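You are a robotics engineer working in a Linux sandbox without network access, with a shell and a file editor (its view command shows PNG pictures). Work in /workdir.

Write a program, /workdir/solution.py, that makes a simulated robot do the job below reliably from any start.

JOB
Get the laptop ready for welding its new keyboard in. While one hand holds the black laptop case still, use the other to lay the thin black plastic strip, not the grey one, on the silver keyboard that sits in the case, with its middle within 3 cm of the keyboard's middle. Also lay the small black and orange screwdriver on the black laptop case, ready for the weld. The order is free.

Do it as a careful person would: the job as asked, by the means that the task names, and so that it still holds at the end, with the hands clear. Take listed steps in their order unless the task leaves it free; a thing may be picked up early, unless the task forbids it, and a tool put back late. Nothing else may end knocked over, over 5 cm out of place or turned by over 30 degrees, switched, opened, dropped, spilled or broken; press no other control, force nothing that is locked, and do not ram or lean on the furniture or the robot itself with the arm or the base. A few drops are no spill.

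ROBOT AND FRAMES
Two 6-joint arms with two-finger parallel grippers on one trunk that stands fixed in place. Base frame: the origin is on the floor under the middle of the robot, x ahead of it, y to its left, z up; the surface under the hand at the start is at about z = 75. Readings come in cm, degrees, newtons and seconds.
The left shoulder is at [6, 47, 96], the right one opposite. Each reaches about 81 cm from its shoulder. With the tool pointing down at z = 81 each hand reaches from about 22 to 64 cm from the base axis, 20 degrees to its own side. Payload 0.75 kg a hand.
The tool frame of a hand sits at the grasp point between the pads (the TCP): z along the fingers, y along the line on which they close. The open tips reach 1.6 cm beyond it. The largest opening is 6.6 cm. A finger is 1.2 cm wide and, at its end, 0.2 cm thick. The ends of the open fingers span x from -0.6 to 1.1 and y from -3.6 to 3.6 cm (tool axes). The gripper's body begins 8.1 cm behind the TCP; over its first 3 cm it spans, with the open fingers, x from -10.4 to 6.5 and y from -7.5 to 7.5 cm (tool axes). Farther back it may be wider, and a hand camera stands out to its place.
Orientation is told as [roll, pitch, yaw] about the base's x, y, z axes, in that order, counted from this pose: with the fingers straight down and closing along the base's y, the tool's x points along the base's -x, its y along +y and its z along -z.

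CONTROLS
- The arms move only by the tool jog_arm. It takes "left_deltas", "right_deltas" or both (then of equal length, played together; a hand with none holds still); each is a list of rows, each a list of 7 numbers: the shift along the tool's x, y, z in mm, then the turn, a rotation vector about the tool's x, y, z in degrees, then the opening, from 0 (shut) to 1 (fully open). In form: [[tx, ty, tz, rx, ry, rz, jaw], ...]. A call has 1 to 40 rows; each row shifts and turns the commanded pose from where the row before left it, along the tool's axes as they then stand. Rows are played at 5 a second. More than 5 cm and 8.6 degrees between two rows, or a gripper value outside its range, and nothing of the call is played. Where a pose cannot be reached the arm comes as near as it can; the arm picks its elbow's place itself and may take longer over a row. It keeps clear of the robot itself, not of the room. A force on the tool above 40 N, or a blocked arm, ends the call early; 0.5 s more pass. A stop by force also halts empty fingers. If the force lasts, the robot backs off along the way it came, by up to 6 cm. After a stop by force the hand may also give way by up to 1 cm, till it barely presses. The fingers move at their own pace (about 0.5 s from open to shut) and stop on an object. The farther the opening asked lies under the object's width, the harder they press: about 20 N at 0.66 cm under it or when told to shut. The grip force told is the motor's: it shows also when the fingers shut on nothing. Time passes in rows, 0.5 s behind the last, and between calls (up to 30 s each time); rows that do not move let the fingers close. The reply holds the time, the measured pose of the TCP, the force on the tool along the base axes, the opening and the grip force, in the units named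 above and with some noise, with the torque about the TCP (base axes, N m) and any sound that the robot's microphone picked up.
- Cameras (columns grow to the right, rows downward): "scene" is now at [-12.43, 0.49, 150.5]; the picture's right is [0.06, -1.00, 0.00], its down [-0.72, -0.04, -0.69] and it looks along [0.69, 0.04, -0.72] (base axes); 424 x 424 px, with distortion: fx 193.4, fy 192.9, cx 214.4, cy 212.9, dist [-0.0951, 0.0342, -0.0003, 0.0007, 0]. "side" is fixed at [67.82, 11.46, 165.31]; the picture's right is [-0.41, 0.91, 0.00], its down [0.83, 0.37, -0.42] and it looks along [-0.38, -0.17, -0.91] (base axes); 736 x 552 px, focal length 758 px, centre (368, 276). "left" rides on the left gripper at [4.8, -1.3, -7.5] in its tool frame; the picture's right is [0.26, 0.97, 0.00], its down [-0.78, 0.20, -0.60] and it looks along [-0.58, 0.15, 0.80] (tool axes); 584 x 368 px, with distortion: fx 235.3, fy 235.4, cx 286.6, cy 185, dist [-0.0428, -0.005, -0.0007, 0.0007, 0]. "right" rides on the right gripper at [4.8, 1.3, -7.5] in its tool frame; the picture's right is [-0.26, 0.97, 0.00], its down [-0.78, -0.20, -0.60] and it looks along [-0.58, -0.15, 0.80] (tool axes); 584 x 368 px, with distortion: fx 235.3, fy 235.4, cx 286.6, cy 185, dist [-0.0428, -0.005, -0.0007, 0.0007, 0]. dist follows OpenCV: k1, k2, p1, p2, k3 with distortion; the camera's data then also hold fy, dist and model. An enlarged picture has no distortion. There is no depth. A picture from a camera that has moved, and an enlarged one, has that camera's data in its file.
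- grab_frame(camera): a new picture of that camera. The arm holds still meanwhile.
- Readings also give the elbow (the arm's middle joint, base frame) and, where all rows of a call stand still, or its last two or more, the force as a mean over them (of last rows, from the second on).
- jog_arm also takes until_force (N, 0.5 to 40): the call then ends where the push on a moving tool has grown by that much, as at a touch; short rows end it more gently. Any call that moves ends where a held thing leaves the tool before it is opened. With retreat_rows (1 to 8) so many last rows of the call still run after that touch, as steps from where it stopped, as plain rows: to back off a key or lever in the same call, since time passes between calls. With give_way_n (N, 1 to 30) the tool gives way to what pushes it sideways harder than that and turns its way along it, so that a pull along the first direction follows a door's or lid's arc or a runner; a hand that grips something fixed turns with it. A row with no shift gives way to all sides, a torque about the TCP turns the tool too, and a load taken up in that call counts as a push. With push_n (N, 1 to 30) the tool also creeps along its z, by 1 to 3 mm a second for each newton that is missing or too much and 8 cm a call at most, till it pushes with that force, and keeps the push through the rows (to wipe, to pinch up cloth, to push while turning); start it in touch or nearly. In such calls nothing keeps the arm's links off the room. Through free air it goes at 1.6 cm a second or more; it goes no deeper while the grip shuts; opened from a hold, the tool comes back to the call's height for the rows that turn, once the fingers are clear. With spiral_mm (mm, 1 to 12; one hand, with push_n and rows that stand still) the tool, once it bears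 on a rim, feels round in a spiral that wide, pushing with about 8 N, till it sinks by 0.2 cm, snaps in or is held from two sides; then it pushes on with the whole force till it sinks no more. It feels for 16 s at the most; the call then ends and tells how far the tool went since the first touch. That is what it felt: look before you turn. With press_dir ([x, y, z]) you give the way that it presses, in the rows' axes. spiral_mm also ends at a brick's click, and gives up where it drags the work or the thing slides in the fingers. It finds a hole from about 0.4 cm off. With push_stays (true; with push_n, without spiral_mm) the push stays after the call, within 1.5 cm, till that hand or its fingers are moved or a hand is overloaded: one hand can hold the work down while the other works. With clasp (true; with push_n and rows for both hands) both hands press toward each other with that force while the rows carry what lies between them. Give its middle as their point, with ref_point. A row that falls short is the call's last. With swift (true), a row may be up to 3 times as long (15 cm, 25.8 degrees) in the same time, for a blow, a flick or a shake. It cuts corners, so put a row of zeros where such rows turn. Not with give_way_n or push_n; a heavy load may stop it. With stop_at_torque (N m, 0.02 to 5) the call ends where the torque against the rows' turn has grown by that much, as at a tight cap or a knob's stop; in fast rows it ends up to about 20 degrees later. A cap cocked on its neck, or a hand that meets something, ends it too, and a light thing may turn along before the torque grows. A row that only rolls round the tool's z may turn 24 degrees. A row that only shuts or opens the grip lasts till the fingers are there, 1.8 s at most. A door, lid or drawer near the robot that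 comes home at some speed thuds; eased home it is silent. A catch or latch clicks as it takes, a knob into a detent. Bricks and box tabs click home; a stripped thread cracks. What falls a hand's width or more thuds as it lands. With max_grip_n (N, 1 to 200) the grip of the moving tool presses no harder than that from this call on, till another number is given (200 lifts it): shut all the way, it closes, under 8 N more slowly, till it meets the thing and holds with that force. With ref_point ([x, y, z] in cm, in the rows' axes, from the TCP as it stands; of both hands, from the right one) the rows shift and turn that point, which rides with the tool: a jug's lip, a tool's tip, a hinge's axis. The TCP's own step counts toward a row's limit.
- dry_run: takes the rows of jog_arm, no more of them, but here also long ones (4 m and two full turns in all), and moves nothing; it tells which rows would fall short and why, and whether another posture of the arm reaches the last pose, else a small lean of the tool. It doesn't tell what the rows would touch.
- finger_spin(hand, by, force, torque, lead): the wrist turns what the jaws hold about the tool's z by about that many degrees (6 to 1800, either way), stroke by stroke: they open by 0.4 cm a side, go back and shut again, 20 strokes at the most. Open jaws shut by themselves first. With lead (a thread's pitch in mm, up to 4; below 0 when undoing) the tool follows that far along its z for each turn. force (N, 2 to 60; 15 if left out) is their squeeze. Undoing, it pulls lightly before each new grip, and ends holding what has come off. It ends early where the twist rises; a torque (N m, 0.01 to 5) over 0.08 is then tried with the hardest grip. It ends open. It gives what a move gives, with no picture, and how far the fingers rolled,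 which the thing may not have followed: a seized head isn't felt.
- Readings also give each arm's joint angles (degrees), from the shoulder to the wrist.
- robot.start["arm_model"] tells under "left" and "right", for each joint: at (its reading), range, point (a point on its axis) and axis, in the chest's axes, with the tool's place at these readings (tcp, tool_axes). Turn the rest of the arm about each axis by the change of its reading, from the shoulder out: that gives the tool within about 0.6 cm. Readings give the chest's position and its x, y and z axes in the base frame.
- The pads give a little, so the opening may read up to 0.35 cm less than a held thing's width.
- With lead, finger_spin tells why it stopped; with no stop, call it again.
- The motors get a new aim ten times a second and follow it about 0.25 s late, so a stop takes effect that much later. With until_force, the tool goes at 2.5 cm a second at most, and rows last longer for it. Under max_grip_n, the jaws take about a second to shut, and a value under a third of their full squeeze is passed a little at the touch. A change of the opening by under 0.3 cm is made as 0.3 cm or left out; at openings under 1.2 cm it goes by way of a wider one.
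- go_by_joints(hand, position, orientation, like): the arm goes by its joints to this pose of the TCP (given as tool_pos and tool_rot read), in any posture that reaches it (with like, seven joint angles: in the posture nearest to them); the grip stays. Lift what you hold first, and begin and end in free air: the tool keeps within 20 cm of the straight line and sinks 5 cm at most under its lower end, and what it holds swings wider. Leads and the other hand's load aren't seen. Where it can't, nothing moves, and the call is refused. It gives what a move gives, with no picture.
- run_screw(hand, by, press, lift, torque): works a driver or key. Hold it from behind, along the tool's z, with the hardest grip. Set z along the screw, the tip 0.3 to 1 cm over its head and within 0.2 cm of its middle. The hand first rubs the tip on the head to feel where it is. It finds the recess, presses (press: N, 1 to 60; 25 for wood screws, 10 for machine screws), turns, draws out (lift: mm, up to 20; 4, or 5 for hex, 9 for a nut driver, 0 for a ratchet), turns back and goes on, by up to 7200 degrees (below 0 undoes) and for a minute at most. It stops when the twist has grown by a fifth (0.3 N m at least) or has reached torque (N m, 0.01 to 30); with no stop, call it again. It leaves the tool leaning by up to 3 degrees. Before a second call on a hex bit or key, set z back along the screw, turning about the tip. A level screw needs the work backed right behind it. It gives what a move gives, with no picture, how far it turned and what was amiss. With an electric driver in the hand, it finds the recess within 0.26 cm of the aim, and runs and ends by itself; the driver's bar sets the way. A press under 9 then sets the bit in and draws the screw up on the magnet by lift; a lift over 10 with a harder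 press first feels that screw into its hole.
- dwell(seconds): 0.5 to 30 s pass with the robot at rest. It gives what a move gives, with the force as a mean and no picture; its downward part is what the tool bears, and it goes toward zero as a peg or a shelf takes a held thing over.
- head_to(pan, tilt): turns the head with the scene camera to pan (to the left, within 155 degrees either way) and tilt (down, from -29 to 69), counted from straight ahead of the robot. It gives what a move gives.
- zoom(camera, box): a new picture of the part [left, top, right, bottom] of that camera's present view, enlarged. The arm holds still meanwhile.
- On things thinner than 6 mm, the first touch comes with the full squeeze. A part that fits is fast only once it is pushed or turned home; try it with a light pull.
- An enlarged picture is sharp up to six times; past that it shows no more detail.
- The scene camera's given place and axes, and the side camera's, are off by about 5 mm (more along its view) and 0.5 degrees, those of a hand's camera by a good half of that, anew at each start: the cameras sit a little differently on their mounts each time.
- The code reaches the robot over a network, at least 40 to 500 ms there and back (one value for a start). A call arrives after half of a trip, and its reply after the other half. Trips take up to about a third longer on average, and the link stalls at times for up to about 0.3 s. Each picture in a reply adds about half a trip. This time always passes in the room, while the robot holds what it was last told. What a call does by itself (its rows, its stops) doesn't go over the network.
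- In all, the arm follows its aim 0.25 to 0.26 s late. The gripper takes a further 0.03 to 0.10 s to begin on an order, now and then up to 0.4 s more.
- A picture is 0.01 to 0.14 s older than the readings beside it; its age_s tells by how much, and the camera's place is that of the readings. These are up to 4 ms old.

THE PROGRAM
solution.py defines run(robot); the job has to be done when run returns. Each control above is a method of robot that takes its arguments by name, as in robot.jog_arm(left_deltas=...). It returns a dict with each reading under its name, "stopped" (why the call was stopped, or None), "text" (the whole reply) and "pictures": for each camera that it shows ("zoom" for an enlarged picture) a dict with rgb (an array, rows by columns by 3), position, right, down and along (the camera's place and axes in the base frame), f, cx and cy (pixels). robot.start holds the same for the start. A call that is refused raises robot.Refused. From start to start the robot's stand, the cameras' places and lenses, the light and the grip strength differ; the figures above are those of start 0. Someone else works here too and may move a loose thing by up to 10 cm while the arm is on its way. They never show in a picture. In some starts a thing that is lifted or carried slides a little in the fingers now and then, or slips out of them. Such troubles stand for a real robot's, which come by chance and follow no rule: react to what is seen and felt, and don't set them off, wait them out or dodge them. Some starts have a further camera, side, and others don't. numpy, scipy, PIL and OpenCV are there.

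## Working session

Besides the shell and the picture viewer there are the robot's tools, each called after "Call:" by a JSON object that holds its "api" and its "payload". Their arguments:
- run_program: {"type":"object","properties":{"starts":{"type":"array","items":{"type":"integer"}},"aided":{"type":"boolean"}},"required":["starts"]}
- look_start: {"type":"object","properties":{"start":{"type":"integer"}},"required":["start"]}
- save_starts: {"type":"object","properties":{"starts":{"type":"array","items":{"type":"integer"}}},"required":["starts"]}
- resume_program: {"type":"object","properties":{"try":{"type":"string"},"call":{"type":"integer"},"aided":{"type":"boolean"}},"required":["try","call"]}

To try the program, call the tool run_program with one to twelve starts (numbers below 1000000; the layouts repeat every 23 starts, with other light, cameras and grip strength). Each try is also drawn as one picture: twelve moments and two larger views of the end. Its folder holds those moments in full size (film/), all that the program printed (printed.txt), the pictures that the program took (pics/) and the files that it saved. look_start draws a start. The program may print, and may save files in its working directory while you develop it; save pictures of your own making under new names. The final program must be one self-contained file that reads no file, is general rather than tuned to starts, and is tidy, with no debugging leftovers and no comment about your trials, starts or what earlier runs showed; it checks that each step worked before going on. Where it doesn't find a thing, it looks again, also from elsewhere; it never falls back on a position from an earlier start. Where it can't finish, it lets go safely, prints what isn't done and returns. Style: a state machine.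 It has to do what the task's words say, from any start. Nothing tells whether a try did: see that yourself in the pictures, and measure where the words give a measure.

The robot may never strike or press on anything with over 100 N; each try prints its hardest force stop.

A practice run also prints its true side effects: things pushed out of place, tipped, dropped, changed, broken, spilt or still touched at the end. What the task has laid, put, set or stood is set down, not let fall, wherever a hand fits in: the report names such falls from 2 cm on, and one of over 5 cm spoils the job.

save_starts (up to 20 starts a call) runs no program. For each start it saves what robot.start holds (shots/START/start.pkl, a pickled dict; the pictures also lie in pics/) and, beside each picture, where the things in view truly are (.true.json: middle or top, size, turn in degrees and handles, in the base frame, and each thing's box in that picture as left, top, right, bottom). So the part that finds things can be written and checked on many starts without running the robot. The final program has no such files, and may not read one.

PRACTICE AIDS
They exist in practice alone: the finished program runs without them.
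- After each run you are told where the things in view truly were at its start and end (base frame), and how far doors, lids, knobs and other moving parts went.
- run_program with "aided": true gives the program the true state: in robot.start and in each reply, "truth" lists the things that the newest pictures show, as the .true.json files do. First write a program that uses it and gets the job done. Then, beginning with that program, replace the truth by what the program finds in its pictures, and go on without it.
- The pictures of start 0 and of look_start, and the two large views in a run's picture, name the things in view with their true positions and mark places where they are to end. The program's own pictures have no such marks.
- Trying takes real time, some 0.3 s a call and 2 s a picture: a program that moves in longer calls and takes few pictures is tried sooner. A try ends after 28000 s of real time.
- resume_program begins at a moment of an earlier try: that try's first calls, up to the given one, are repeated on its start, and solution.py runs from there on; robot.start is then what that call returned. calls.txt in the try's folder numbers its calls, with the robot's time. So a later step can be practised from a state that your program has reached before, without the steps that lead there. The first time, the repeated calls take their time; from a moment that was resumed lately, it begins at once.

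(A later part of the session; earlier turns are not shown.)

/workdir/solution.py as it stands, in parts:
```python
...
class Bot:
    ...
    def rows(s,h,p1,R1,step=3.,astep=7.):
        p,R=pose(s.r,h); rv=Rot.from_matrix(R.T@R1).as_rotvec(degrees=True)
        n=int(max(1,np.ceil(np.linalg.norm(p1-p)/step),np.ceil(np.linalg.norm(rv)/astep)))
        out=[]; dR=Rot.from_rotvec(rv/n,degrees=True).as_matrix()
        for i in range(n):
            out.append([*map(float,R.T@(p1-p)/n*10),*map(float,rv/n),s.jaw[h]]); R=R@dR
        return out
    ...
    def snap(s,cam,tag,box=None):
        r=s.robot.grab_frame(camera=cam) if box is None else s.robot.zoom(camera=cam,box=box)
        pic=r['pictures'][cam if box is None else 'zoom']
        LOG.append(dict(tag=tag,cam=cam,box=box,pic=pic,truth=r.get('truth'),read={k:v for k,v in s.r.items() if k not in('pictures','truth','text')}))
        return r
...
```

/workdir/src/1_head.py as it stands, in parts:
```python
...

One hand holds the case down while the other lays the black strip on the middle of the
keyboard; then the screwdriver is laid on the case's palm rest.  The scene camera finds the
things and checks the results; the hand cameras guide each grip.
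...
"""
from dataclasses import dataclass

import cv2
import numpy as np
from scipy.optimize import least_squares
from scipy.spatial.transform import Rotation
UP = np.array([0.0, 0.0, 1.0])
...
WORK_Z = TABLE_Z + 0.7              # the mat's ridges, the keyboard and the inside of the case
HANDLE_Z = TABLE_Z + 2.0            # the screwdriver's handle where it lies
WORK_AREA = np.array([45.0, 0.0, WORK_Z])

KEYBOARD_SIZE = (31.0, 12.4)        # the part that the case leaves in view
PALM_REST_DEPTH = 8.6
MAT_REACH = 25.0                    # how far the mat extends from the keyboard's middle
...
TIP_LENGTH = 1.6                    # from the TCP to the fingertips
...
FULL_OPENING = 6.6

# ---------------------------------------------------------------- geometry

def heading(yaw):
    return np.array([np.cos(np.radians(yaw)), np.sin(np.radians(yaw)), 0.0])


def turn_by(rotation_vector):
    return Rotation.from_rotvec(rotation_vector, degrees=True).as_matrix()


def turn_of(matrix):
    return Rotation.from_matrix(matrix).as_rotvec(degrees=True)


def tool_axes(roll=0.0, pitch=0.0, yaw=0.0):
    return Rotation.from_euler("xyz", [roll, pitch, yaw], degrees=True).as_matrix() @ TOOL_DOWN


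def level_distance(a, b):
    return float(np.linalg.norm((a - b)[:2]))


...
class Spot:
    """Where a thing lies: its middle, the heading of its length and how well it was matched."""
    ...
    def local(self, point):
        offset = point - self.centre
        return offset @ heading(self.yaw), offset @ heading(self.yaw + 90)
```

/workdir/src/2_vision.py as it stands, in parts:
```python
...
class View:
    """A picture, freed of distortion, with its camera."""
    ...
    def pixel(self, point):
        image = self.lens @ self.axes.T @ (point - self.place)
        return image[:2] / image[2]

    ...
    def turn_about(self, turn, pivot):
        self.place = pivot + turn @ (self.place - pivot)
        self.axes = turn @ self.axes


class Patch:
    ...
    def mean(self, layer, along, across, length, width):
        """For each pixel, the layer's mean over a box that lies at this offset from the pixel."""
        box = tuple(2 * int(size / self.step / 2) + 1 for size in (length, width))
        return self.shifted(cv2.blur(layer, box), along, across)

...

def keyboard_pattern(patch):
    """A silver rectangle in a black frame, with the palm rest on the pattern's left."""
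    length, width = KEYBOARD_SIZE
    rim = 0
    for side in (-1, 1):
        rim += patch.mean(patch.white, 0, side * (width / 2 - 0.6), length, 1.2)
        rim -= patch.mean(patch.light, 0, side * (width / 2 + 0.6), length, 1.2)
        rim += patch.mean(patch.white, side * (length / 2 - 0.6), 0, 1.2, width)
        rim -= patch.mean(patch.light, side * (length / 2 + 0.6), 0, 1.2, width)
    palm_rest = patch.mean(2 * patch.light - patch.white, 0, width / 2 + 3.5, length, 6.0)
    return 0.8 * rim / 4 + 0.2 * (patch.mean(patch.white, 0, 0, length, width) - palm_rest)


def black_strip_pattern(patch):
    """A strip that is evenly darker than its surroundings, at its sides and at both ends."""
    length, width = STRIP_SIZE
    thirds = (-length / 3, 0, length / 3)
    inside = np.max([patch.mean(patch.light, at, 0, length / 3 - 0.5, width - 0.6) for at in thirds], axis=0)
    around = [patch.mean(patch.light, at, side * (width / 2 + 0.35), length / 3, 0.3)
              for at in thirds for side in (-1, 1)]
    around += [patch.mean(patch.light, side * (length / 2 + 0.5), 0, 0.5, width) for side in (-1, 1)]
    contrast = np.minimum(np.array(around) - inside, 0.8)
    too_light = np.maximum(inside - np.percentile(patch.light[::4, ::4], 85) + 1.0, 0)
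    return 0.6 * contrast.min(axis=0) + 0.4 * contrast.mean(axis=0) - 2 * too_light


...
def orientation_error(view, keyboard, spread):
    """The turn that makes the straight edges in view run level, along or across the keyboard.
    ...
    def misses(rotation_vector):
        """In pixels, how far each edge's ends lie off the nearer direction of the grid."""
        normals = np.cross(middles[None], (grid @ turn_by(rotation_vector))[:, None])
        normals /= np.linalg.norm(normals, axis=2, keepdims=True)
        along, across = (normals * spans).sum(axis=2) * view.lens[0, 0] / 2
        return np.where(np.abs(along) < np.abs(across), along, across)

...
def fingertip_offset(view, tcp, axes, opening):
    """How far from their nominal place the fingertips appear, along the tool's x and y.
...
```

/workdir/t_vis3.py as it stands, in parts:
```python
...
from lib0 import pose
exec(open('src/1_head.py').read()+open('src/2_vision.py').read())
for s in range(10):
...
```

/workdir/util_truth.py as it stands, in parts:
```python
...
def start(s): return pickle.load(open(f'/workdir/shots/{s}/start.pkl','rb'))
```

```bash
cd /workdir && python - <<'E'
s=open('src/2_vision.py').read()
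a=s.index("def keyboard_pattern"); b=s.index("def black_strip_pattern")
s=s[:a]+'''def keyboard_pattern(patch):
    """A silver rectangle in a black frame, with the palm rest on the pattern's left."""
    length, width = KEYBOARD_SIZE[0], KEYBOARD_SIZE[1] - KEYBOARD_COVERED
    middle = KEYBOARD_COVERED / 2
    rim = 0
    for side in (-1, 1):
        rim += patch.mean(patch.white, 0, middle + side * (width / 2 - 0.6), length, 1.2)
        rim -= patch.mean(patch.light, 0, middle + side * (width / 2 + 0.6), length, 1.2)
        rim += patch.mean(patch.white, side * (length / 2 - 0.6), middle, 1.2, width)
        rim -= patch.mean(patch.light, side * (length / 2 + 0.6), middle, 1.2, width)
    palm_rest = patch.mean(2 * patch.light - patch.white, 0, middle + width / 2 + 3.5, length, 6.0)
    return 0.8 * rim / 4 + 0.2 * (patch.mean(patch.white, 0, middle, length, width) - palm_rest)


'''+s[b:]
open('src/2_vision.py','w').write(s)
s=open('src/1_head.py').read()
s=s.replace("KEYBOARD_SIZE = (31.0, 12.4)        # the part that the case leaves in view\n","KEYBOARD_SIZE = (31.0, 13.0)\nKEYBOARD_COVERED = 0.8              # by the case, on the side away from the palm rest\n")
s=s.replace("from dataclasses import dataclass\n","from dataclasses import dataclass\nfrom enum import Enum, auto\nfrom itertools import product\nfrom typing import Callable\n")
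s=s.replace("# ---------------------------------------------------------------- geometry",'''class Setback(Exception):
    """A step did not work out; the hands withdraw and the job goes on from a new look."""


# ---------------------------------------------------------------- geometry''')
open('src/1_head.py','w').write(s)
E
cat > src/3_arm.py <<'E'
# ---------------------------------------------------------------- the robot

class Link:
    """The robot's controls, with the newest readings kept at hand."""

    def __init__(self, robot):
        self.robot = robot
        self.readings = robot.start

    def act(self, control, **arguments):
        try:
            self.readings = getattr(self.robot, control)(**arguments)
        except self.robot.Refused as refusal:
            raise Setback(f"{control} was refused: {refusal}")
        if self.readings["stopped"]:
            raise Setback(f"{control} was stopped: {self.readings['stopped']}")

    def look(self, camera):
        return View(self.robot.grab_frame(camera=camera)["pictures"][camera])

    def look_closer(self, camera, box):
        return View(self.robot.zoom(camera=camera, box=box)["pictures"]["zoom"])


class Kinematics:
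    """One arm's chain of six joints, from the model that the robot gives."""

    def __init__(self, start, side):
        model = start["arm_model"][side]
        chest_axes, chest = np.array(start["chest axes"]).T, np.array(start["chest position"])
        self.real = [index for index, axis in enumerate(model["axis"]) if np.any(axis)]
        self.home = np.array(model["at"])[self.real]
        self.ranges = np.array(model["range"])[self.real]
        self.points = np.array(model["point"])[self.real] @ chest_axes.T + chest
        axes = np.array(model["axis"])[self.real] @ chest_axes.T
        self.axes = axes / np.linalg.norm(axes, axis=1, keepdims=True)
        self.tcp = chest_axes @ model["tcp"] + chest
        self.tool = Rotation.from_matrix(chest_axes @ np.array(model["tool_axes"]).T).as_matrix()
        self.shoulder, elbow, wrist = self.points[[1, 2, 4]]
        self.span = np.linalg.norm(elbow - self.shoulder) + np.linalg.norm(wrist - elbow)
        self.hand_length = np.linalg.norm(self.tcp - wrist)

    def forward(self, joints):
        """The TCP, the tool's axes and the Jacobian."""
        turn, shift, points, axes = np.eye(3), np.zeros(3), [], []
        for point, axis, angle in zip(self.points, self.axes, joints - self.home):
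            points.append(turn @ point + shift)
            axes.append(turn @ axis)
            turn = turn @ cv2.Rodrigues(axis * np.radians(angle))[0]
            shift = points[-1] - turn @ point
        tcp, axes = turn @ self.tcp + shift, np.array(axes)
        return tcp, turn @ self.tool, np.vstack([np.radians(np.cross(axes, tcp - np.array(points)).T), axes.T])

    def inverse(self, tcp, axes, joints):
        """The joint angles for a pose, close to the given ones; None where there are none."""
        for _ in range(30):
            at, at_axes, jacobian = self.forward(joints)
            miss = np.r_[tcp - at, turn_of(axes @ at_axes.T)]
            if np.abs(miss).max() < 0.002:
                in_range = np.all((joints > self.ranges[:, 0] + 2) & (joints < self.ranges[:, 1] - 2))
                return joints if in_range else None
            change = np.linalg.solve(jacobian.T @ jacobian + 1e-5 * np.eye(6), jacobian.T @ miss)
            joints = joints + change * min(1.0, 15 / np.abs(change).max())
        return None

    def line(self, joints, tcp, axes, step):
        """The joint angles along a straight line to a pose; None where it cannot be followed."""
        first, first_axes, _ = self.forward(joints)
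        turn = turn_of(axes @ first_axes.T)
        count = int(max(np.linalg.norm(tcp - first) / step, np.linalg.norm(turn) / 6)) + 1
        path = [joints]
        for part in np.linspace(0, 1, count + 1)[1:]:
            joints = self.inverse(first + part * (tcp - first), turn_by(part * turn) @ first_axes, joints)
            if joints is None or np.abs(joints - path[-1]).max() > 35:
                return None
            path.append(joints)
        return path

    def stretch(self, tcp, axes):
        """How much of the arm's span a pose takes."""
        return np.linalg.norm(tcp - self.hand_length * axes[:, 2] - self.shoulder) / self.span


class Arm:
    """One arm, steered by the point between its fingertips and by the tool's true axes."""

    # How far a joint's command has to come back before friction lets the joint follow.
    SLACK = np.array([0.25, 1.9, 1.2, 0.5, 0.6, 0.4])
    MAX_STRETCH = 0.955

    def __init__(self, link, side):
        self.link, self.side = link, side
        self.outward = 1 if side == "left" else -1
        self.kinematics = Kinematics(link.readings, side)
        self.jaw = 1.0
        self.directions = np.zeros(6)       # the way each joint last went
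        self.correction = np.eye(3)         # from the tool's axes as read to the true ones
        self.camera_shift = np.zeros(3)     # of the camera on its mount, in the tool's axes

    def reading(self, name):
        return np.array(self.link.readings[f"{self.side}_{name}"])

    @property
    def joints(self):
        return self.reading("joint angles")[self.kinematics.real]

    @property
    def axes(self):
        return self.correction @ tool_axes(*self.reading("tool_rot"))

    @property
    def tip(self):
        return self.reading("tool_pos") + TIP_LENGTH * self.axes[:, 2]

    @property
    def opening(self):
        return float(self.reading("grip_width"))

    def as_read(self, tip, axes):
        return tip - TIP_LENGTH * axes[:, 2], self.correction.T @ axes

    def can_visit(self, tips, axes):
        """Whether the arm gets to these points in turn without being stretched out."""
        poses = [self.as_read(tip, axes) for tip in tips]
        if max(self.kinematics.stretch(*pose) for pose in poses) > self.MAX_STRETCH:
            return False
        path = [self.joints]
        for pose in poses:
            path = path and self.kinematics.line(path[-1], *pose, step=4.0)
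        return bool(path)

    def play(self, rows, **options):
        for first in range(0, len(rows), 40):
            self.link.act("jog_arm", **{f"{self.side}_deltas": rows[first:first + 40]}, **options)

    def still_rows(self, count):
        return [[0.0] * 6 + [self.jaw]] * count

    def rows_between(self, joints, next_joints):
        tcp, axes, _ = self.kinematics.forward(joints)
        next_tcp, next_axes, _ = self.kinematics.forward(next_joints)
        shift, turn = next_tcp - tcp, turn_of(axes.T @ next_axes)
        count = int(max(np.linalg.norm(shift) / 4.5, np.linalg.norm(turn) / 8)) + 1
        return [[*(10 * (axes @ turn_by(turn * row / count)).T @ shift / count).tolist(),
                 *(turn / count).tolist(), self.jaw] for row in range(count)]

    def move(self, tip, axes, step=2.5):
        """Go in a straight line, by step cm a row, taking up the slack of each joint that turns back."""
        path = self.kinematics.line(self.joints, *self.as_read(tip, axes), step)
        if path is None:
            raise Setback(f"the {self.side} arm does not reach its aim")
        commands, turned_at = [path[0] + self.directions * self.SLACK / 2], path[0]
        for joints in path[1:]:
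            moved = np.abs(joints - turned_at) > 0.15
            self.directions = np.where(moved, np.sign(joints - turned_at), self.directions)
            turned_at = np.where(moved, joints, turned_at)
            commands.append(joints + self.directions * self.SLACK / 2)
        self.play([row for pair in zip(commands, commands[1:]) for row in self.rows_between(*pair)])

    def settle(self, tip, axes, within=0.5, step=2.5):
        """Move, and correct until the readings are within so many cm of the aim."""
        for _ in range(5):
            self.move(tip, axes, step)
            miss = np.linalg.norm(tip - self.tip)
            if miss < within and np.linalg.norm(turn_of(axes @ self.axes.T)) < 1 + 2 * within:
                return
        if miss > within + 1.0:
            raise Setback(f"the {self.side} arm stays {miss:.1f} cm off its aim")

    def rise_to(self, height):
        if self.tip[2] < height - 0.5:
            self.settle(np.r_[self.tip[:2], height], self.axes, within=0.8, step=1.0)

    def park(self):
        self.rise_to(WORK_Z + 5.0)
        self.settle(np.array([28.0, self.outward * 33.0, WORK_Z + 19.0]), tool_axes(), within=2.5, step=3.5)

    def set_opening(self, opening, **options):
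        self.jaw = opening / FULL_OPENING
        self.play(self.still_rows(3), **options)

    def press_down(self, force, stay=False):
        """Creep down until the hand bears on something with about this force."""
        down = (tool_axes(*self.reading("tool_rot")).T @ -UP).tolist()
        options = {"push_stays": True} if stay else {}
        for _ in range(6):
            height = self.tip[2]
            self.play(self.still_rows(6), push_n=force, press_dir=down, **options)
            if height - self.tip[2] < 0.1:
                return
        raise Setback(f"the {self.side} hand finds nothing to rest on")

    def look(self, keyboard, spread):
        """The hand camera's view, after bringing the corrections of the tool's pose up to date."""
        view, tcp, axes = self.link.look(self.side), self.reading("tool_pos"), tool_axes(*self.reading("tool_rot"))
        view.place += axes @ self.camera_shift
        view.turn_about(self.correction, tcp)
        turn = orientation_error(view, keyboard, spread)
        view.turn_about(turn, tcp)
        self.correction = turn @ self.correction
        return view

    def calibrate_camera(self, view):
        """Shift the camera on its mount so that the fingertips appear where they are."""
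        offset = fingertip_offset(view, self.reading("tool_pos"), self.axes, self.opening)
        if offset is not None:
            self.camera_shift -= offset


E
cat > src/4_job.py <<'E'
# ---------------------------------------------------------------- the job

@dataclass(frozen=True)
class Item:
    """A thing to be laid down: how it is recognised, gripped and where it belongs."""
    name: str
    height: float               # of the part that is matched, where it lies
    size: float
    far_pattern: Callable
    far_score: float
    near_pattern: Callable
    near_score: float
    opening: float              # of the fingers round it
    widths: tuple               # the least and the most that the fingers read when they hold it
    grip_force: float
    shifts: tuple               # grip points along it
    roll_cost: float            # how badly it takes fingertips at unequal heights
    goal: tuple                 # along and across the keyboard, from its middle
    leeway: tuple               # along and across, round the goal


STRIP = Item("black strip", WORK_Z, 12.0, black_strip_pattern, 0.3, strip_outline_pattern, 0.3,
             opening=3.0, widths=(1.45, 2.0), grip_force=10, shifts=(0, -1.2, 1.2, -2.4, 2.4), roll_cost=4.0,
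             goal=(0.0, 0.0), leeway=(1.6, 1.6))
SCREWDRIVER = Item("screwdriver", HANDLE_Z, 13.0, handle_pattern, 0.15, handle_pattern, 0.1,
                   opening=4.6, widths=(1.6, 2.9), grip_force=20, shifts=(0,), roll_cost=1.0,
                   goal=(0.0, 10.0), leeway=(5.5, 3.0))


@dataclass(frozen=True)
class Grip:
    """Where along a thing the fingers take it and how the tool leans, relative to the thing's length."""
    shift: float
    roll: float
    pitch: float

    def tip(self, spot, lift):
        return np.r_[spot.point(self.shift, 0)[:2], WORK_Z + lift]

    def axes(self, spot):
        return tool_axes(self.roll, self.pitch, spot.yaw)


class State(Enum):
    SURVEY = auto()
    HOLD_CASE = auto()
    SIGHT_GOAL = auto()
    ALIGN = auto()
    TAKE = auto()
    CARRY = auto()
    SET_DOWN = auto()
    RECOVER = auto()
    END = auto()


class Job:
    MAX_ATTEMPTS = 7
    MAX_SETBACKS = 16
    SIGHT_LIFT, HOVER_LIFT, CLOSE_LIFT, CARRY_LIFT = 10.0, 5.0, 1.6, 2.5    # of the fingertips

    def __init__(self, robot):
        self.link = Link(robot)
        self.arms = [Arm(self.link, "left"), Arm(self.link, "right")]
        self.overview = View(robot.start["pictures"]["scene"])
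        self.attempts = {STRIP: 0, SCREWDRIVER: 0}
        self.open_items = [STRIP, SCREWDRIVER]
        self.setbacks = 0
        self.keyboard = self.item = self.spot = self.goal = self.grip = None
        self.worker = self.holder = self.held_at = None

    def run(self):
        steps = {State.SURVEY: self.survey, State.HOLD_CASE: self.hold_case, State.SIGHT_GOAL: self.sight_goal,
                 State.ALIGN: self.align, State.TAKE: self.take, State.CARRY: self.carry,
                 State.SET_DOWN: self.set_down, State.RECOVER: self.recover}
        state = State.SURVEY
        while state is not State.END:
            try:
                state = steps[state]()
            except Setback as setback:
                print(f"{state.name}: {setback}")
                self.setbacks += 1
                state = State.RECOVER if self.setbacks <= self.MAX_SETBACKS + 2 else State.END
        for item in self.open_items:
            print(f"Not done: the {item.name} is not seen in its place.")
        if not self.open_items:
            print("Done: the strip lies on the keyboard and the screwdriver on the case.")

    # ---- finding things

    def scene_view(self, point):
        height, width = self.overview.rgb.shape[:2]
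        half = int(0.37 * self.overview.lens[0, 0])
        column, row = np.clip(self.overview.pixel(point), half, [width - half, height - half]).astype(int).tolist()
        return self.link.look_closer("scene", [column - half, row - half, column + half, row + half])

    def viewpoints(self):
        """Views of the work area: the scene camera's first, then further ones for what it misses."""
        yield self.scene_view(WORK_AREA)
        for side in (1, -1):
            yield self.scene_view(WORK_AREA + [8.0, side * 18.0, 0.0])
        for arm in self.arms:
            arm.settle(WORK_AREA + [0.0, arm.outward * 14.0, 20.0], tool_axes(0, 20, arm.outward * 90), within=2.0)
            view = arm.look(self.keyboard or Spot(WORK_AREA, 0.0), spread=4.5)
            arm.park()
            yield view

    def find_items(self):
        """Each item's place and the keyboard's, as seen together in one view."""
        found = {}
        for view in self.viewpoints():
            keyboard = search(view, keyboard_pattern, 36, WORK_AREA, 25, np.arange(-180, 180, 5), 0.4)
            if keyboard.score < 0.15:
                continue
            for item in (STRIP, SCREWDRIVER):
                if item not in found:
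                    spot = search(view, item.far_pattern, item.size, np.r_[keyboard.centre[:2], item.height], 40,
                                  np.arange(-90, 90, 4), 0.15)
                    if spot.score > item.far_score:
                        found[item] = spot, keyboard
            if len(found) == 2:
                break
        return found

    @staticmethod
    def in_place(item, spot, keyboard):
        near_goal = np.all(np.abs(np.subtract(keyboard.local(spot.centre), item.goal)) < item.leeway)
        lengthwise = abs(heading(spot.yaw) @ heading(keyboard.yaw)) > np.cos(np.radians(20))
        return near_goal and (lengthwise or item is STRIP)

    def sight_keyboard(self, arm):
        """Find the keyboard with a hand's camera, and move the other places along with it."""
        view = arm.look(self.keyboard, spread=4.5)
        seen = search(view, keyboard_pattern, 36, self.keyboard.centre, 4.0, self.keyboard.yaw + np.array([-2, 0, 2]), 0.2)
        if seen.score < 0.08:
            raise Setback("the case is not where it was seen")
        shift = seen.centre - self.keyboard.centre
        for spot in (self.keyboard, self.spot, self.goal):
            spot.centre = spot.centre + shift
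        return view

    # ---- planning

    def goal_for(self, spot):
        """Where the item is to lie: lengthwise to the keyboard, turned the shorter way."""
        return Spot(self.keyboard.point(*self.item.goal), spot.yaw + (self.keyboard.yaw - spot.yaw + 90) % 180 - 90)

    def plan_grip(self, arms, spots):
        """The most upright grip within reach, as (arm, spot, grip); each new attempt prefers another point."""
        item = self.item
        wanted_shift = item.shifts[(self.attempts[item] - 1) % min(3, len(item.shifts))]

        def cost(option):
            grip = option[2]
            camera_low = 30 if grip.pitch < 0 else 0
            return (abs(grip.pitch - 5) + camera_low + item.roll_cost * abs(grip.roll)
                    + 5 * abs(grip.shift - wanted_shift))

        grips = [Grip(*values) for values in product(item.shifts, range(-20, 21, 4), range(-30, 36, 5))]
        for arm, spot, grip in sorted(product(arms, spots, grips), key=cost):
            goal = self.goal_for(spot)
            if (arm.can_visit([grip.tip(spot, self.HOVER_LIFT), grip.tip(spot, -1.0)], grip.axes(spot))
                    and arm.can_visit([grip.tip(goal, self.SIGHT_LIFT)], grip.axes(goal))):
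                return arm, spot, grip
        raise Setback(f"the {item.name} is out of reach")

    # ---- states

    def survey(self):
        """With the hands out of the way, see what is in place and choose what to do next."""
        for arm in self.arms:
            arm.park()
        found = self.find_items()
        self.open_items = [item for item in (STRIP, SCREWDRIVER)
                           if item not in found or not self.in_place(item, *found[item])]
        candidates = [item for item in self.open_items if item in found and self.attempts[item] < self.MAX_ATTEMPTS]
        if not candidates or self.setbacks >= self.MAX_SETBACKS:
            return State.END
        self.item = candidates[0]
        self.attempts[self.item] += 1
        spot, self.keyboard = found[self.item]
        self.worker, self.spot, self.grip = self.plan_grip(self.arms, [spot, Spot(spot.centre, spot.yaw + 180)])
        self.goal = self.goal_for(self.spot)
        print(f"The {self.worker.side} hand goes for the {self.item.name}.")
        return State.HOLD_CASE if self.item is STRIP else State.SIGHT_GOAL

    def hold_case(self):
        """Press the other hand's shut fingers on the palm rest, and leave them there."""
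        self.holder = arm = next(arm for arm in self.arms if arm is not self.worker)
        along = 9.0 * np.sign(arm.outward * heading(self.keyboard.yaw)[1])
        across = KEYBOARD_SIZE[1] / 2 + 2.5
        axes = tool_axes(-12 * arm.outward, -8, 0)
        arm.settle(self.keyboard.point(along, across - 5.0) + 13.0 * UP, axes, within=2.0)
        self.sight_keyboard(arm)
        point = self.keyboard.point(along, across)
        arm.jaw = 0.0
        arm.settle(point + 4.0 * UP, axes, within=1.0)
        arm.settle(point + 1.5 * UP, axes, within=0.4, step=1.0)
        arm.press_down(5, stay=True)
        if abs(arm.tip[2] - WORK_Z) > 1.2 or level_distance(arm.tip, point) > 1.5:
            raise Setback("the holding hand does not rest on the case")
        self.held_at = arm.tip
        return State.SIGHT_GOAL

    def sight_goal(self):
        """Look at the keyboard from above the goal: that tells the working hand how it truly stands."""
        arm = self.worker
        arm.jaw = self.item.opening / FULL_OPENING
        arm.settle(self.grip.tip(self.goal, self.SIGHT_LIFT), self.grip.axes(self.goal), within=2.0)
        arm.calibrate_camera(self.sight_keyboard(arm))
        return State.ALIGN

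    def align(self):
        """Bring the open fingers down over the item, looking anew at each step."""
        arm, item = self.worker, self.item
        lift, reach, within = self.HOVER_LIFT, 2.5, 0.8
        for _ in range(6):
            if not arm.can_visit([self.grip.tip(self.spot, lift)], self.grip.axes(self.spot)):
                self.grip = self.plan_grip([arm], [self.spot])[2]
            arm.settle(self.grip.tip(self.spot, lift), self.grip.axes(self.spot), within, step=min(2.5, lift / 2))
            view = arm.look(self.keyboard, spread=1.0)
            self.spot = search(view, item.near_pattern, item.size, self.spot.centre, reach,
                               self.spot.yaw + np.arange(-9, 10, 3), 0.06)
            if self.spot.score < item.near_score:
                raise Setback(f"the {item.name} is not where it was seen")
            along, across = self.spot.local(arm.tip)
            askew = np.linalg.norm(turn_of(self.grip.axes(self.spot) @ arm.axes.T))
            if lift == self.CLOSE_LIFT and abs(across) < 0.25 and abs(along - self.grip.shift) < 0.7 and askew < 3:
                return State.TAKE
            lift, reach, within = self.CLOSE_LIFT, 1.5, 0.2
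        raise Setback(f"the fingers do not come to rest over the {item.name}")

    def take(self):
        """Lower the fingertips to what the item lies on, grip it and lift it."""
        arm = self.worker
        arm.move(self.grip.tip(self.spot, 0.7), self.grip.axes(self.spot), step=0.5)
        arm.press_down(1.5)
        arm.set_opening(0.0, max_grip_n=self.item.grip_force)
        self.check_grip()
        arm.rise_to(WORK_Z + self.CARRY_LIFT)
        self.check_grip()
        return State.CARRY

    def check_grip(self):
        least, most = self.item.widths
        if not least < self.worker.opening < most:
            raise Setback(f"the fingers, {self.worker.opening:.2f} cm apart, do not hold the {self.item.name}")

    def carry(self):
        """Carry the item low, in across the keyboard's middle and so clear of the flat lead at its end."""
        arm, axes = self.worker, self.grip.axes(self.goal)
        across = self.keyboard.local(arm.tip)[1]
        if across < -KEYBOARD_SIZE[1]:
            entry = Spot(self.keyboard.point(self.item.goal[0], -0.7 * KEYBOARD_SIZE[1]), self.goal.yaw)
            arm.move(self.grip.tip(entry, self.CARRY_LIFT), axes, step=1.5)
        arm.settle(self.grip.tip(self.goal, self.CARRY_LIFT), axes, within=0.6, step=1.5)
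        self.check_grip()
        return State.SET_DOWN

    def set_down(self):
        """Lower the item until it or the fingers touch, let go and withdraw."""
        if self.holder and np.linalg.norm(self.holder.tip - self.held_at) > 0.7:
            self.holder.press_down(5, stay=True)
        self.worker.move(self.grip.tip(self.goal, 1.0), self.grip.axes(self.goal), step=0.5)
        self.let_go()
        self.withdraw()
        return State.SURVEY

    def let_go(self):
        self.worker.press_down(1.5)
        self.worker.set_opening(self.item.opening)

    def withdraw(self):
        for arm in (self.worker, self.holder):
            if arm:
                arm.rise_to(WORK_Z + 5.0)
                arm.jaw = 1.0
                arm.park()
        self.worker = self.holder = None

    def recover(self):
        """Set down whatever the fingers hold, where they are, and withdraw."""
        if self.worker and self.worker.jaw == 0.0:
            if self.worker.opening > 0.15:
                self.let_go()
            else:
                self.worker.set_opening(self.item.opening)
        self.withdraw()
        return State.SURVEY


def run(robot):
    Job(robot).run()
E
cat > src/9_dev.py <<'E'


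# ---- development wrapper
import sys as _sys, pickle as _pickle, traceback as _tb
_run = run
class _Spy:
    def __init__(s, robot):
        s._r = robot; s.start = robot.start; s.Refused = robot.Refused; s.log = []
    def __getattr__(s, name):
        f = getattr(s._r, name)
        def g(**kw):
            fr = _sys._getframe(1); names = []
            while fr and len(names) < 8:
                names.append(fr.f_code.co_name); fr = fr.f_back
            r = f(**kw)
            s.log.append(dict(name=name, kw=kw, r=r, stack=names))
            n = len(s.log)
            if name == 'jog_arm':
                h = 'left' if 'left_deltas' in kw else 'right'
                o = {k: v for k, v in kw.items() if 'deltas' not in k and k != 'press_dir'}
                st = [x for x in names if x not in ('act', 'play', 'run', '_run')][:3]
                _dbg(f"#{n} t={r['time']} {'<'.join(st)} {h[0]} n={len(kw[h+'_deltas'])} p={r[h+'_tool_pos']} r={r[h+'_tool_rot']} F={r[h+'_ft_force']} w={r[h+'_grip_width']} {o or ''} {r['stopped'] or ''}")
            else:
                _dbg(f"#{n} {name} {kw}")
            return r
        return g
_out = None
def _dbg(*a):
    _out.write(' '.join(map(str, a)) + '\n'); _out.flush()
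_search, _print = search, print
def print(*a):
    _print(*a); _dbg('>>', *a)
def search(view, pattern, *a):
    sp = _search(view, pattern, *a); _dbg(f"   {pattern.__name__} {sp.centre.round(2)} yaw={sp.yaw:.1f} s={sp.score:.2f}"); return sp
_move, _look, _plan = Arm.move, Arm.look, Job.plan_grip
def _m(self, tip, axes, step=2.5):
    _move(self, tip, axes, step); _dbg(f"      aim {tip.round(2)} miss {(self.tip-tip).round(2)} {turn_of(self.axes@axes.T).round(1)}")
def _l(self, keyboard, spread):
    v = _look(self, keyboard, spread); _dbg(f"   E={turn_of(self.correction).round(1)} shift={self.camera_shift.round(2)}"); return v
def _p(self, arms, spots):
    r = _plan(self, arms, spots); _dbg('   plan', r[0].side, round(r[1].yaw), r[2]); return r
Arm.move, Arm.look, Job.plan_grip = _m, _l, _p
def run(robot):
    global _out
    _out = open('out.txt', 'w'); spy = _Spy(robot)
    try:
        _run(spy)
    except Exception:
        _dbg(_tb.format_exc()); _print(_tb.format_exc()[-600:])
    _pickle.dump((robot.start, spy.log), open('log.pkl', 'wb'))
E
cat > build.sh <<'E'
#!/bin/bash
cd /workdir
cat src/1_head.py src/2_vision.py src/3_arm.py src/4_job.py > final.py
if [ "$1" = final ]; then cp final.py solution.py; else cat final.py src/9_dev.py $2 > solution.py; fi
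python -c "import solution"
E
chmod +x build.sh; ./build.sh dev
```

```text
(no output)
```

Call:
{"api": "run_program", "payload": {"starts": [0], "aided": true}}

```text
start 0: the program ran to its end; ended at 281 s after 148 calls; force stops 0; side effects: none; picture: runs/009_start0/film.png
truly, at the start (base frame, cm): black plastic strip middle [52.2, 6.8, 75.7], turned -106.0 degrees; laptop top case middle [37.1, 4.0, 75.6], turned -90.0 degrees; new laptop keyboard middle [40.2, 4.3, 75.6], turned -90.0 degrees; small screwdriver middle [61.1, -9.5, 76.7], turned 84.0 degrees; green soldering iron middle [36.1, 30.0, 76.3], turned -72.0 degrees; steel bracket middle [48.5, 29.2, 75.1], turned -90.0 degrees; keyboard flat lead middle [36.7, -10.4, 77.8], turned to -0.1 degrees (shut -25.0, open 150.0); keyboard flat lead end middle [42.0, -8.6, 78.3], turned to -0.0 degrees (shut -25.0, open 150.0); first parts box lid middle [58.0, 21.1, 75.9], turned to -0.0 degrees (shut 0.0, open 186.0); second parts box lid middle [58.0, 16.6, 75.9], turned to -0.0 degrees (shut 0.0, open 186.0); pliers middle [34.9, -22.2, 75.8], turned -178.0 degrees; silicone repair mat middle [45.7, 3.3, 75.4], turned -90.0 degrees; soldering iron stand middle [63.0, 31.1, 79.7], turned -117.0 degrees; grey plastic strip middle [58.2, 5.8, 75.6], turned -97.0 degrees; steel pry tool middle [50.4, 0.6, 75.4], turned -92.0 degrees; third parts box lid middle [65.0, 12.5, 75.5], turned to 185.6 degrees (shut 0.0, open 186.0)
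truly, at the end (base frame, cm): black plastic strip middle [40.4, 4.4, 75.9], turned -89.0 degrees; laptop top case middle [37.1, 4.2, 75.6], turned -90.0 degrees; new laptop keyboard middle [40.2, 4.5, 75.6], turned -90.0 degrees; small screwdriver middle [50.1, 10.9, 76.2], turned 89.0 degrees; green soldering iron middle [36.1, 30.0, 76.3], turned -72.0 degrees; pliers middle [34.9, -22.2, 75.8], turned -178.0 degrees; thermometer switch middle [41.2, -50.3, 78.1], turned to -12.0 degrees (shut -12.0, open 12.0); steel bracket middle [48.5, 29.2, 75.1], turned -90.0 degrees; tip thermometer middle [46.0, -48.0, 76.6], turned -90.0 degrees; old laptop keyboard middle [51.0, -33.1, 75.3], turned 2.0 degrees; keyboard flat lead middle [36.9, -10.2, 77.6], turned to -3.2 degrees (shut -25.0, open 150.0); big flat screwdriver middle [31.7, -61.4, 76.2], turned -90.0 degrees; small wooden brush middle [56.0, -33.0, 75.9], turned -165.0 degrees; keyboard flat lead end middle [42.2, -8.4, 77.8], turned to -0.8 degrees (shut -25.0, open 150.0); first parts box lid middle [58.1, 21.2, 75.9], turned to -0.0 degrees (shut 0.0, open 186.0); sponge middle [60.0, -46.0, 76.6]
truly, parts that move: keyboard flat lead turns from -25 (shut) to 150 (open) degrees: -0.1 at the start, -3.2 to -0.1 on the way, -3.2 at the end; keyboard flat lead end turns from -25 (shut) to 150 (open) degrees: -0 at the start, -0.8 to -0 on the way, -0.8 at the end; first parts box lid turns from 0 (shut) to 186 (open) degrees: -0 at the start, -0 to -0 on the way, -0 at the end; second parts box lid turns from 0 (shut) to 186 (open) degrees: -0 at the start, -0 to -0 on the way, -0 at the end; third parts box lid turns from 0 (shut) to 186 (open) degrees: 185.6 at the start, 185.6 to 185.8 on the way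, 185.8 at the end; tweezers arm turns from 0 (shut) to 3 (open) degrees: -0 at the start, -0 to -0 on the way, -0 at the end; thermometer switch turns from -12 (shut) to 12 (open) degrees: -12 at the start, -12 to -12 on the way, -12 at the end
The left hand goes for the black strip.
The right hand goes for the screwdriver.
CARRY: the right arm does not reach its aim
The right hand goes for the screwdriver.
CARRY: the right arm does not reach its aim
The right hand goes for the screwdriver.
CARRY: the right arm does not reach its aim
The right hand goes for the screwdriver.
ALIGN: the screwdriver is out of reach
The right hand goes for the screwdriver.
CARRY: the right arm does not reach its aim
The left hand goes for the screwdriver.
SIGHT_GOAL: the case is not where it was seen
The left hand goes for the screwdriver.
SIGHT_GOAL: the case is not where it was seen
Not done: the screwdriver is not seen in its place.
```

```bash
cd /workdir && cut -c1-200 runs/009_start0/out.txt | sed -n 1,125p
```

```text
#1 t=1.9 move<_m<settle l n=6 p=[28.1, 33.11, 96.48] r=[-0.1, -0.3, 0.0] F=[9.5, -7.3, 3.0] w=6.61  
      aim [28.  33.  94.7] miss [0.11 0.11 0.18] [-0.1 -0.3 -0. ]
#2 t=4.1 move<_m<settle r n=7 p=[27.89, -32.9, 96.27] r=[0.2, -0.2, 0.0] F=[10.2, 7.6, 2.0] w=6.61  
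      aim [ 28.  -33.   94.7] miss [-0.1   0.11 -0.03] [ 0.2 -0.2  0. ]
#3 zoom {'camera': 'scene', 'box': [151, 163, 293, 305]}
   keyboard_pattern [39.8  4.  75.7] yaw=88.8 s=0.45
   black_strip_pattern [52.05  6.73 75.7 ] yaw=73.0 s=0.72
   handle_pattern [ 60.29 -13.67  77.  ] yaw=88.0 s=0.34
   plan left 73 Grip(shift=0, roll=0, pitch=30)
>> The left hand goes for the black strip.
#4 t=11.2 move<_m<settle r n=12 p=[35.59, -5.49, 90.11] r=[11.7, -8.0, 0.0] F=[-8.5, -13.1, -0.4] w=6.61  
      aim [35.6  -4.91 88.7 ] miss [ 0.2  -0.25 -0.14] [-0.3  0.  -0. ]
#5 grab_frame {'camera': 'right'}
   E=[-1.1  0.3 -0.7] shift=[0. 0. 0.]
   keyboard_pattern [39.7  3.8 75.7] yaw=90.2 s=0.16
#6 t=13.7 move<_m<settle r n=5 p=[30.23, -5.45, 81.17] r=[12.8, -8.2, 0.9] F=[2.0, 2.6, 5.6] w=0.0  
      aim [30.51 -5.   79.7 ] miss [-0.07 -0.12 -0.08] [-0.3  0.1  0.4]
#7 t=15.1 move<_m<settle r n=3 p=[30.28, -5.3, 78.75] r=[12.7, -8.3, 0.4] F=[0.6, -1.3, 6.1] w=0.0  
      aim [30.51 -5.   77.2 ] miss [-0.01  0.02 -0.  ] [-0.4  0.  -0.2]
#8 t=17.0 press_down<hold_case<<module> r n=6 p=[30.31, -5.21, 77.19] r=[12.8, -8.4, 0.4] F=[-0.5, -3.3, 10.4] w=0.0 {'push_n': 5, 'push_stays': True} 
#9 t=19.0 press_down<hold_case<<module> r n=6 p=[30.33, -5.18, 77.18] r=[12.9, -8.4, 0.4] F=[-1.5, -3.7, 11.1] w=0.0 {'push_n': 5, 'push_stays': True} 
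#10 t=23.2 move<_m<settle l n=16 p=[39.94, 4.39, 86.7] r=[0.4, 29.5, 89.2] F=[-11.6, 11.8, 2.1] w=3.01  
      aim [39.7  3.8 85.7] miss [ 0.22 -0.2  -0.39] [0.5 0.3 0.3]
#11 grab_frame {'camera': 'left'}
   E=[-1.5 -0.6  1.1] shift=[0. 0. 0.]
   keyboard_pattern [40.29  4.5  75.7 ] yaw=89.2 s=0.38
   plan left 73 Grip(shift=0, roll=-4, pitch=25)
#12 t=26.1 move<_m<settle l n=6 p=[52.65, 8.1, 82.02] r=[-2.6, 23.8, 72.5] F=[-24.0, 14.6, 1.7] w=3.01  
      aim [52.54  7.23 80.7 ] miss [ 0.01  0.19 -0.13] [0.1 0.3 0. ]
#13 grab_frame {'camera': 'left'}
   E=[-1.2 -0.7  1.1] shift=[-0.28  0.08  0.  ]
   strip_outline_pattern [52.33  7.45 75.7 ] yaw=72.2 s=0.62
#14 t=28.7 move<_m<settle l n=5 p=[52.5, 8.18, 78.61] r=[-2.8, 23.9, 71.8] F=[5.9, -2.4, 4.7] w=3.01  
      aim [52.33  7.45 77.3 ] miss [ 0.07  0.06 -0.14] [0.2 0.  0.2]
#15 grab_frame {'camera': 'left'}
   E=[-1.3 -0.8  1.1] shift=[-0.28  0.08  0.  ]
   strip_outline_pattern [52.36  7.44 75.7 ] yaw=72.2 s=0.57
#16 t=30.7 move<_m<take l n=2 p=[52.52, 7.99, 78.0] r=[-3.1, 24.3, 71.3] F=[-21.0, 14.5, 3.7] w=3.01  
      aim [52.36  7.44 76.4 ] miss [ 0.07 -0.14  0.16] [-0.4 -0.3 -0.2]
#17 t=32.6 press_down<take<<module> l n=6 p=[52.58, 7.99, 77.12] r=[-3.1, 24.2, 71.6] F=[-18.4, 13.4, 4.9] w=3.01 {'push_n': 1.5} 
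#18 t=34.6 press_down<take<<module> l n=6 p=[52.67, 7.89, 76.87] r=[-3.4, 24.4, 71.4] F=[-16.0, 10.8, 7.5] w=3.01 {'push_n': 1.5} 
#19 t=36.6 press_down<take<<module> l n=6 p=[52.72, 7.84, 76.86] r=[-3.5, 24.5, 71.4] F=[-5.9, 4.0, 5.8] w=3.01 {'push_n': 1.5} 
#20 t=38.8 set_opening<take<<module> l n=3 p=[52.16, 7.31, 76.84] r=[-3.2, 24.9, 70.8] F=[-1.1, -1.9, 7.2] w=1.71 {'max_grip_n': 10} 
#21 t=40.1 move<_m<settle l n=3 p=[52.37, 7.99, 78.7] r=[-2.6, 23.9, 71.3] F=[-3.5, 1.1, -7.4] w=1.68  
      aim [52.06  6.61 78.2 ] miss [ 0.21  0.71 -0.95] [1.1 0.2 0.3]
#22 t=41.4 move<_m<settle l n=2 p=[52.21, 7.18, 79.66] r=[-2.9, 25.2, 71.3] F=[-2.6, 1.5, -7.7] w=1.68  
      aim [52.06  6.61 78.2 ] miss [ 0.05 -0.14  0.03] [-0.2  0.4  0.4]
#23 t=44.0 move<_m<settle l n=9 p=[40.28, 5.52, 79.6] r=[-3.8, 23.3, 87.1] F=[13.5, -12.8, -6.6] w=1.68  
      aim [40.29  4.5  78.2 ] miss [ 0.1   0.35 -0.05] [ 0.4 -0.7 -0.6]
#24 t=45.4 move<_m<set_down l n=3 p=[40.32, 5.01, 78.68] r=[-3.5, 24.3, 87.9] F=[-10.5, 10.0, 4.4] w=1.68  
      aim [40.29  4.5  76.7 ] miss [ 0.14 -0.18  0.54] [-0.6 -0.4  0.1]
#25 t=47.4 press_down<let_go<set_down l n=6 p=[40.35, 4.92, 77.96] r=[-3.6, 24.4, 87.9] F=[-6.6, 6.6, 5.3] w=1.68 {'push_n': 1.5} 
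#26 t=49.4 press_down<let_go<set_down l n=6 p=[40.37, 4.89, 77.21] r=[-3.7, 24.4, 87.9] F=[-6.6, 8.2, 5.5] w=1.68 {'push_n': 1.5} 
#27 t=51.4 press_down<let_go<set_down l n=6 p=[40.42, 4.81, 76.97] r=[-3.8, 24.6, 87.8] F=[-8.2, 9.2, 8.6] w=1.68 {'push_n': 1.5} 
#28 t=53.3 press_down<let_go<set_down l n=6 p=[40.44, 4.78, 76.98] r=[-3.9, 24.6, 87.8] F=[-7.0, 7.9, 7.3] w=1.68 {'push_n': 1.5} 
#29 t=55.3 set_opening<let_go<set_down l n=3 p=[40.62, 4.85, 77.06] r=[-4.1, 24.6, 87.9] F=[0.4, 1.2, 0.2] w=2.97  
#30 t=57.3 move<_m<settle l n=6 p=[40.23, 5.01, 81.49] r=[-3.4, 23.9, 87.8] F=[-2.0, 2.7, -8.2] w=2.97  
      aim [40.74  4.15 80.7 ] miss [-0.41  0.18 -0.65] [ 0.7  0.6 -0.4]
#31 t=58.8 move<_m<settle l n=1 p=[40.17, 5.08, 82.0] r=[-3.4, 23.5, 87.8] F=[-0.6, 2.0, -9.2] w=6.58  
      aim [40.33  4.33 80.7 ] miss [-0.06  0.08 -0.15] [ 0.4 -0.   0. ]
#32 t=62.9 move<_m<settle l n=16 p=[27.86, 33.17, 96.39] r=[0.1, 0.7, -0.7] F=[10.5, -7.5, 1.3] w=6.58  
      aim [28.  33.  94.7] miss [-0.14  0.14  0.09] [-1.2 -0.1  0.4]
#33 t=64.8 move<_m<settle r n=6 p=[30.38, -4.97, 81.83] r=[13.0, -8.4, 0.2] F=[-0.1, -1.0, -9.2] w=0.0  
      aim [30.61 -4.7  80.7 ] miss [-0.01  0.06 -0.42] [-0.3  0.3 -0.1]
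#34 t=67.6 move<_m<settle r n=10 p=[28.0, -32.95, 96.22] r=[2.0, -0.4, 0.7] F=[11.1, 7.2, -0.6] w=6.61  
      aim [ 28.  -33.   94.7] miss [ 0.    0.08 -0.08] [ 0.9 -0.1  0.1]
#35 t=68.6 move<_m<settle l n=1 p=[28.04, 32.91, 96.23] r=[1.4, 1.0, -1.3] F=[-9.1, 6.2, -5.8] w=6.58  
      aim [28.  33.  94.7] miss [ 0.04 -0.09 -0.07] [ 0.1  0.2 -0.2]
#36 t=69.5 move<_m<settle r n=1 p=[28.13, -32.97, 96.35] r=[1.3, -0.3, 0.6] F=[-7.5, -6.7, -5.1] w=6.61  
      aim [ 28.  -33.   94.7] miss [0.13 0.04 0.05] [ 0.2  0.  -0.1]
#37 zoom {'camera': 'scene', 'box': [151, 163, 293, 305]}
   keyboard_pattern [39.8  4.  75.7] yaw=88.8 s=0.45
   black_strip_pattern [40.32  4.37 75.7 ] yaw=-91.0 s=0.73
   handle_pattern [ 60.29 -13.59  77.  ] yaw=88.0 s=0.35
   plan right 268 Grip(shift=0, roll=16, pitch=5)
>> The right hand goes for the screwdriver.
#38 t=77.6 move<_m<settle r n=16 p=[29.44, 3.74, 86.72] r=[16.3, 5.0, -90.4] F=[-6.8, -18.9, 0.9] w=4.58  
      aim [29.8   4.22 85.7 ] miss [ 0.08 -0.38 -0.51] [-1.1  0.   0.2]
#39 grab_frame {'camera': 'right'}
   E=[-0.8  0.6 -0.7] shift=[0. 0. 0.]
   keyboard_pattern [40.36  6.49 75.7 ] yaw=89.2 s=0.14
   plan right 268 Grip(shift=0, roll=20, pitch=10)
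#40 t=82.0 move<_m<settle r n=14 p=[59.86, -10.97, 81.88] r=[19.7, 11.3, -91.6] F=[-22.4, -14.7, 1.2] w=4.58  
      aim [ 60.85 -11.11  80.7 ] miss [-0.45  0.39 -0.31] [ 0.5  0.8 -0.2]
#41 grab_frame {'camera': 'right'}
   E=[-0.9  0.6 -0.6] shift=[-0.73 -0.38  0.  ]
   handle_pattern [ 60.56 -13.79  77.  ] yaw=268.0 s=0.16
#42 t=84.7 move<_m<settle r n=6 p=[59.74, -13.75, 78.26] r=[20.2, 10.7, -91.0] F=[22.5, 16.9, -4.5] w=4.58  
      aim [ 60.56 -13.79  77.3 ] miss [-0.27  0.28 -0.53] [-0.2  0.4  0.4]
#43 t=85.7 move<_m<settle r n=1 p=[60.2, -14.58, 78.26] r=[20.2, 10.6, -91.6] F=[23.2, 14.8, -8.1] w=4.58  
      aim [ 60.56 -13.79  77.3 ] miss [ 0.19 -0.56 -0.53] [-0.3  0.4 -0.2]
#44 t=87.1 move<_m<settle r n=2 p=[60.0, -14.05, 78.72] r=[20.8, 11.0, -91.3] F=[17.3, 9.2, -6.4] w=4.58  
      aim [ 60.56 -13.79  77.3 ] miss [ 0.   -0.02 -0.06] [ 0.  -0.2 -0. ]
#45 grab_frame {'camera': 'right'}
   E=[-0.8  0.6 -0.6] shift=[-0.73 -0.38  0.  ]
   handle_pattern [ 60.79 -13.81  77.  ] yaw=265.8 s=0.19
#46 t=89.0 move<_m<take r n=2 p=[60.53, -13.78, 79.02] r=[21.5, 11.6, -93.3] F=[-19.1, -13.6, 3.7] w=4.58  
      aim [ 60.79 -13.81  76.4 ] miss [0.33 0.27 1.15] [ 0.7 -1.   0. ]
#47 t=91.0 press_down<take<<module> r n=6 p=[60.55, -13.77, 78.28] r=[21.5, 11.5, -93.3] F=[-14.0, -8.6, 8.1] w=4.62 {'push_n': 1.5} 
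#48 t=92.9 press_down<take<<module> r n=6 p=[60.56, -13.76, 78.27] r=[21.6, 11.5, -93.3] F=[-5.4, -3.9, 8.7] w=4.62 {'push_n': 1.5} 
#49 t=94.5 set_opening<take<<module> r n=3 p=[60.58, -13.64, 78.27] r=[21.6, 11.8, -93.4] F=[-19.5, -11.7, 5.1] w=2.27 {'max_grip_n': 20} 
#50 t=95.7 move<_m<settle r n=2 p=[60.36, -13.69, 78.47] r=[20.7, 11.3, -93.3] F=[7.7, 4.7, -8.9] w=2.27  
      aim [ 61.17 -13.4   78.2 ] miss [-0.24 -0.06 -1.21] [-0.4  0.9  0.3]
#51 t=96.9 move<_m<settle r n=2 p=[60.35, -13.78, 79.36] r=[21.1, 11.4, -93.6] F=[22.8, 14.5, -8.5] w=2.27  
      aim [ 61.17 -13.4   78.2 ] miss [-0.24 -0.15 -0.31] [-0.4  0.5 -0.1]
>> CARRY: the right arm does not reach its aim
#52 t=98.9 press_down<let_go<recover r n=6 p=[60.45, -13.75, 79.32] r=[21.6, 11.6, -93.4] F=[12.1, 8.2, -0.8] w=2.27 {'push_n': 1.5} 
#53 t=100.5 set_opening<let_go<recover r n=3 p=[60.48, -13.85, 79.2] r=[21.9, 11.5, -93.3] F=[16.2, 10.8, -2.5] w=4.58  
#54 t=102.1 move<_m<settle r n=4 p=[60.64, -13.51, 81.52] r=[21.4, 12.0, -93.5] F=[0.5, -0.4, -8.6] w=4.58  
      aim [ 61.08 -13.62  80.7 ] miss [ 0.15  0.35 -0.65] [ 0.5  0.5 -0.1]
#55 t=103.7 move<_m<settle r n=1 p=[60.64, -13.56, 82.27] r=[21.6, 11.9, -93.4] F=[-0.9, -1.1, -9.0] w=6.58  
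      aim [ 61.23 -13.26  80.7 ] miss [ 0.   -0.05  0.1 ] [-0.1 -0.2  0.1]
#56 t=107.9 move<_m<settle r n=17 p=[27.99, -33.43, 96.83] r=[1.3, -1.8, 0.3] F=[11.7, 6.1, 0.3] w=6.58  
      aim [ 28.  -33.   94.7] miss [ 0.02 -0.42  0.53] [ 0.5 -1.2 -0.3]
#57 t=108.9 move<_m<settle l n=1 p=[27.7, 33.12, 96.29] r=[1.2, 1.0, -0.7] F=[9.1, -6.5, 0.2] w=6.58  
      aim [28.  33.  94.7] miss [-0.31  0.12 -0.01] [-0.1  0.2  0.4]
#58 t=109.8 move<_m<settle r n=1 p=[28.18, -32.82, 96.49] r=[1.0, -0.9, 0.9] F=[-8.8, -6.1, -5.1] w=6.58  
      aim [ 28.  -33.   94.7] miss [0.19 0.19 0.19] [ 0.2 -0.3  0.3]
#59 zoom {'camera': 'scene', 'box': [151, 163, 293, 305]}
   keyboard_pattern [40.   4.  75.7] yaw=90.0 s=0.45
   black_strip_pattern [40.3   4.38 75.7 ] yaw=-91.0 s=0.72
   handle_pattern [ 60.55 -13.77  77.  ] yaw=-90.0 s=0.32
   plan right -90 Grip(shift=0, roll=16, pitch=5)
>> The right hand goes for the screwdriver.
#60 t=117.4 move<_m<settle r n=16 p=[29.72, 3.6, 86.62] r=[16.8, 5.1, -89.2] F=[-6.2, -18.8, -0.6] w=4.58  
```

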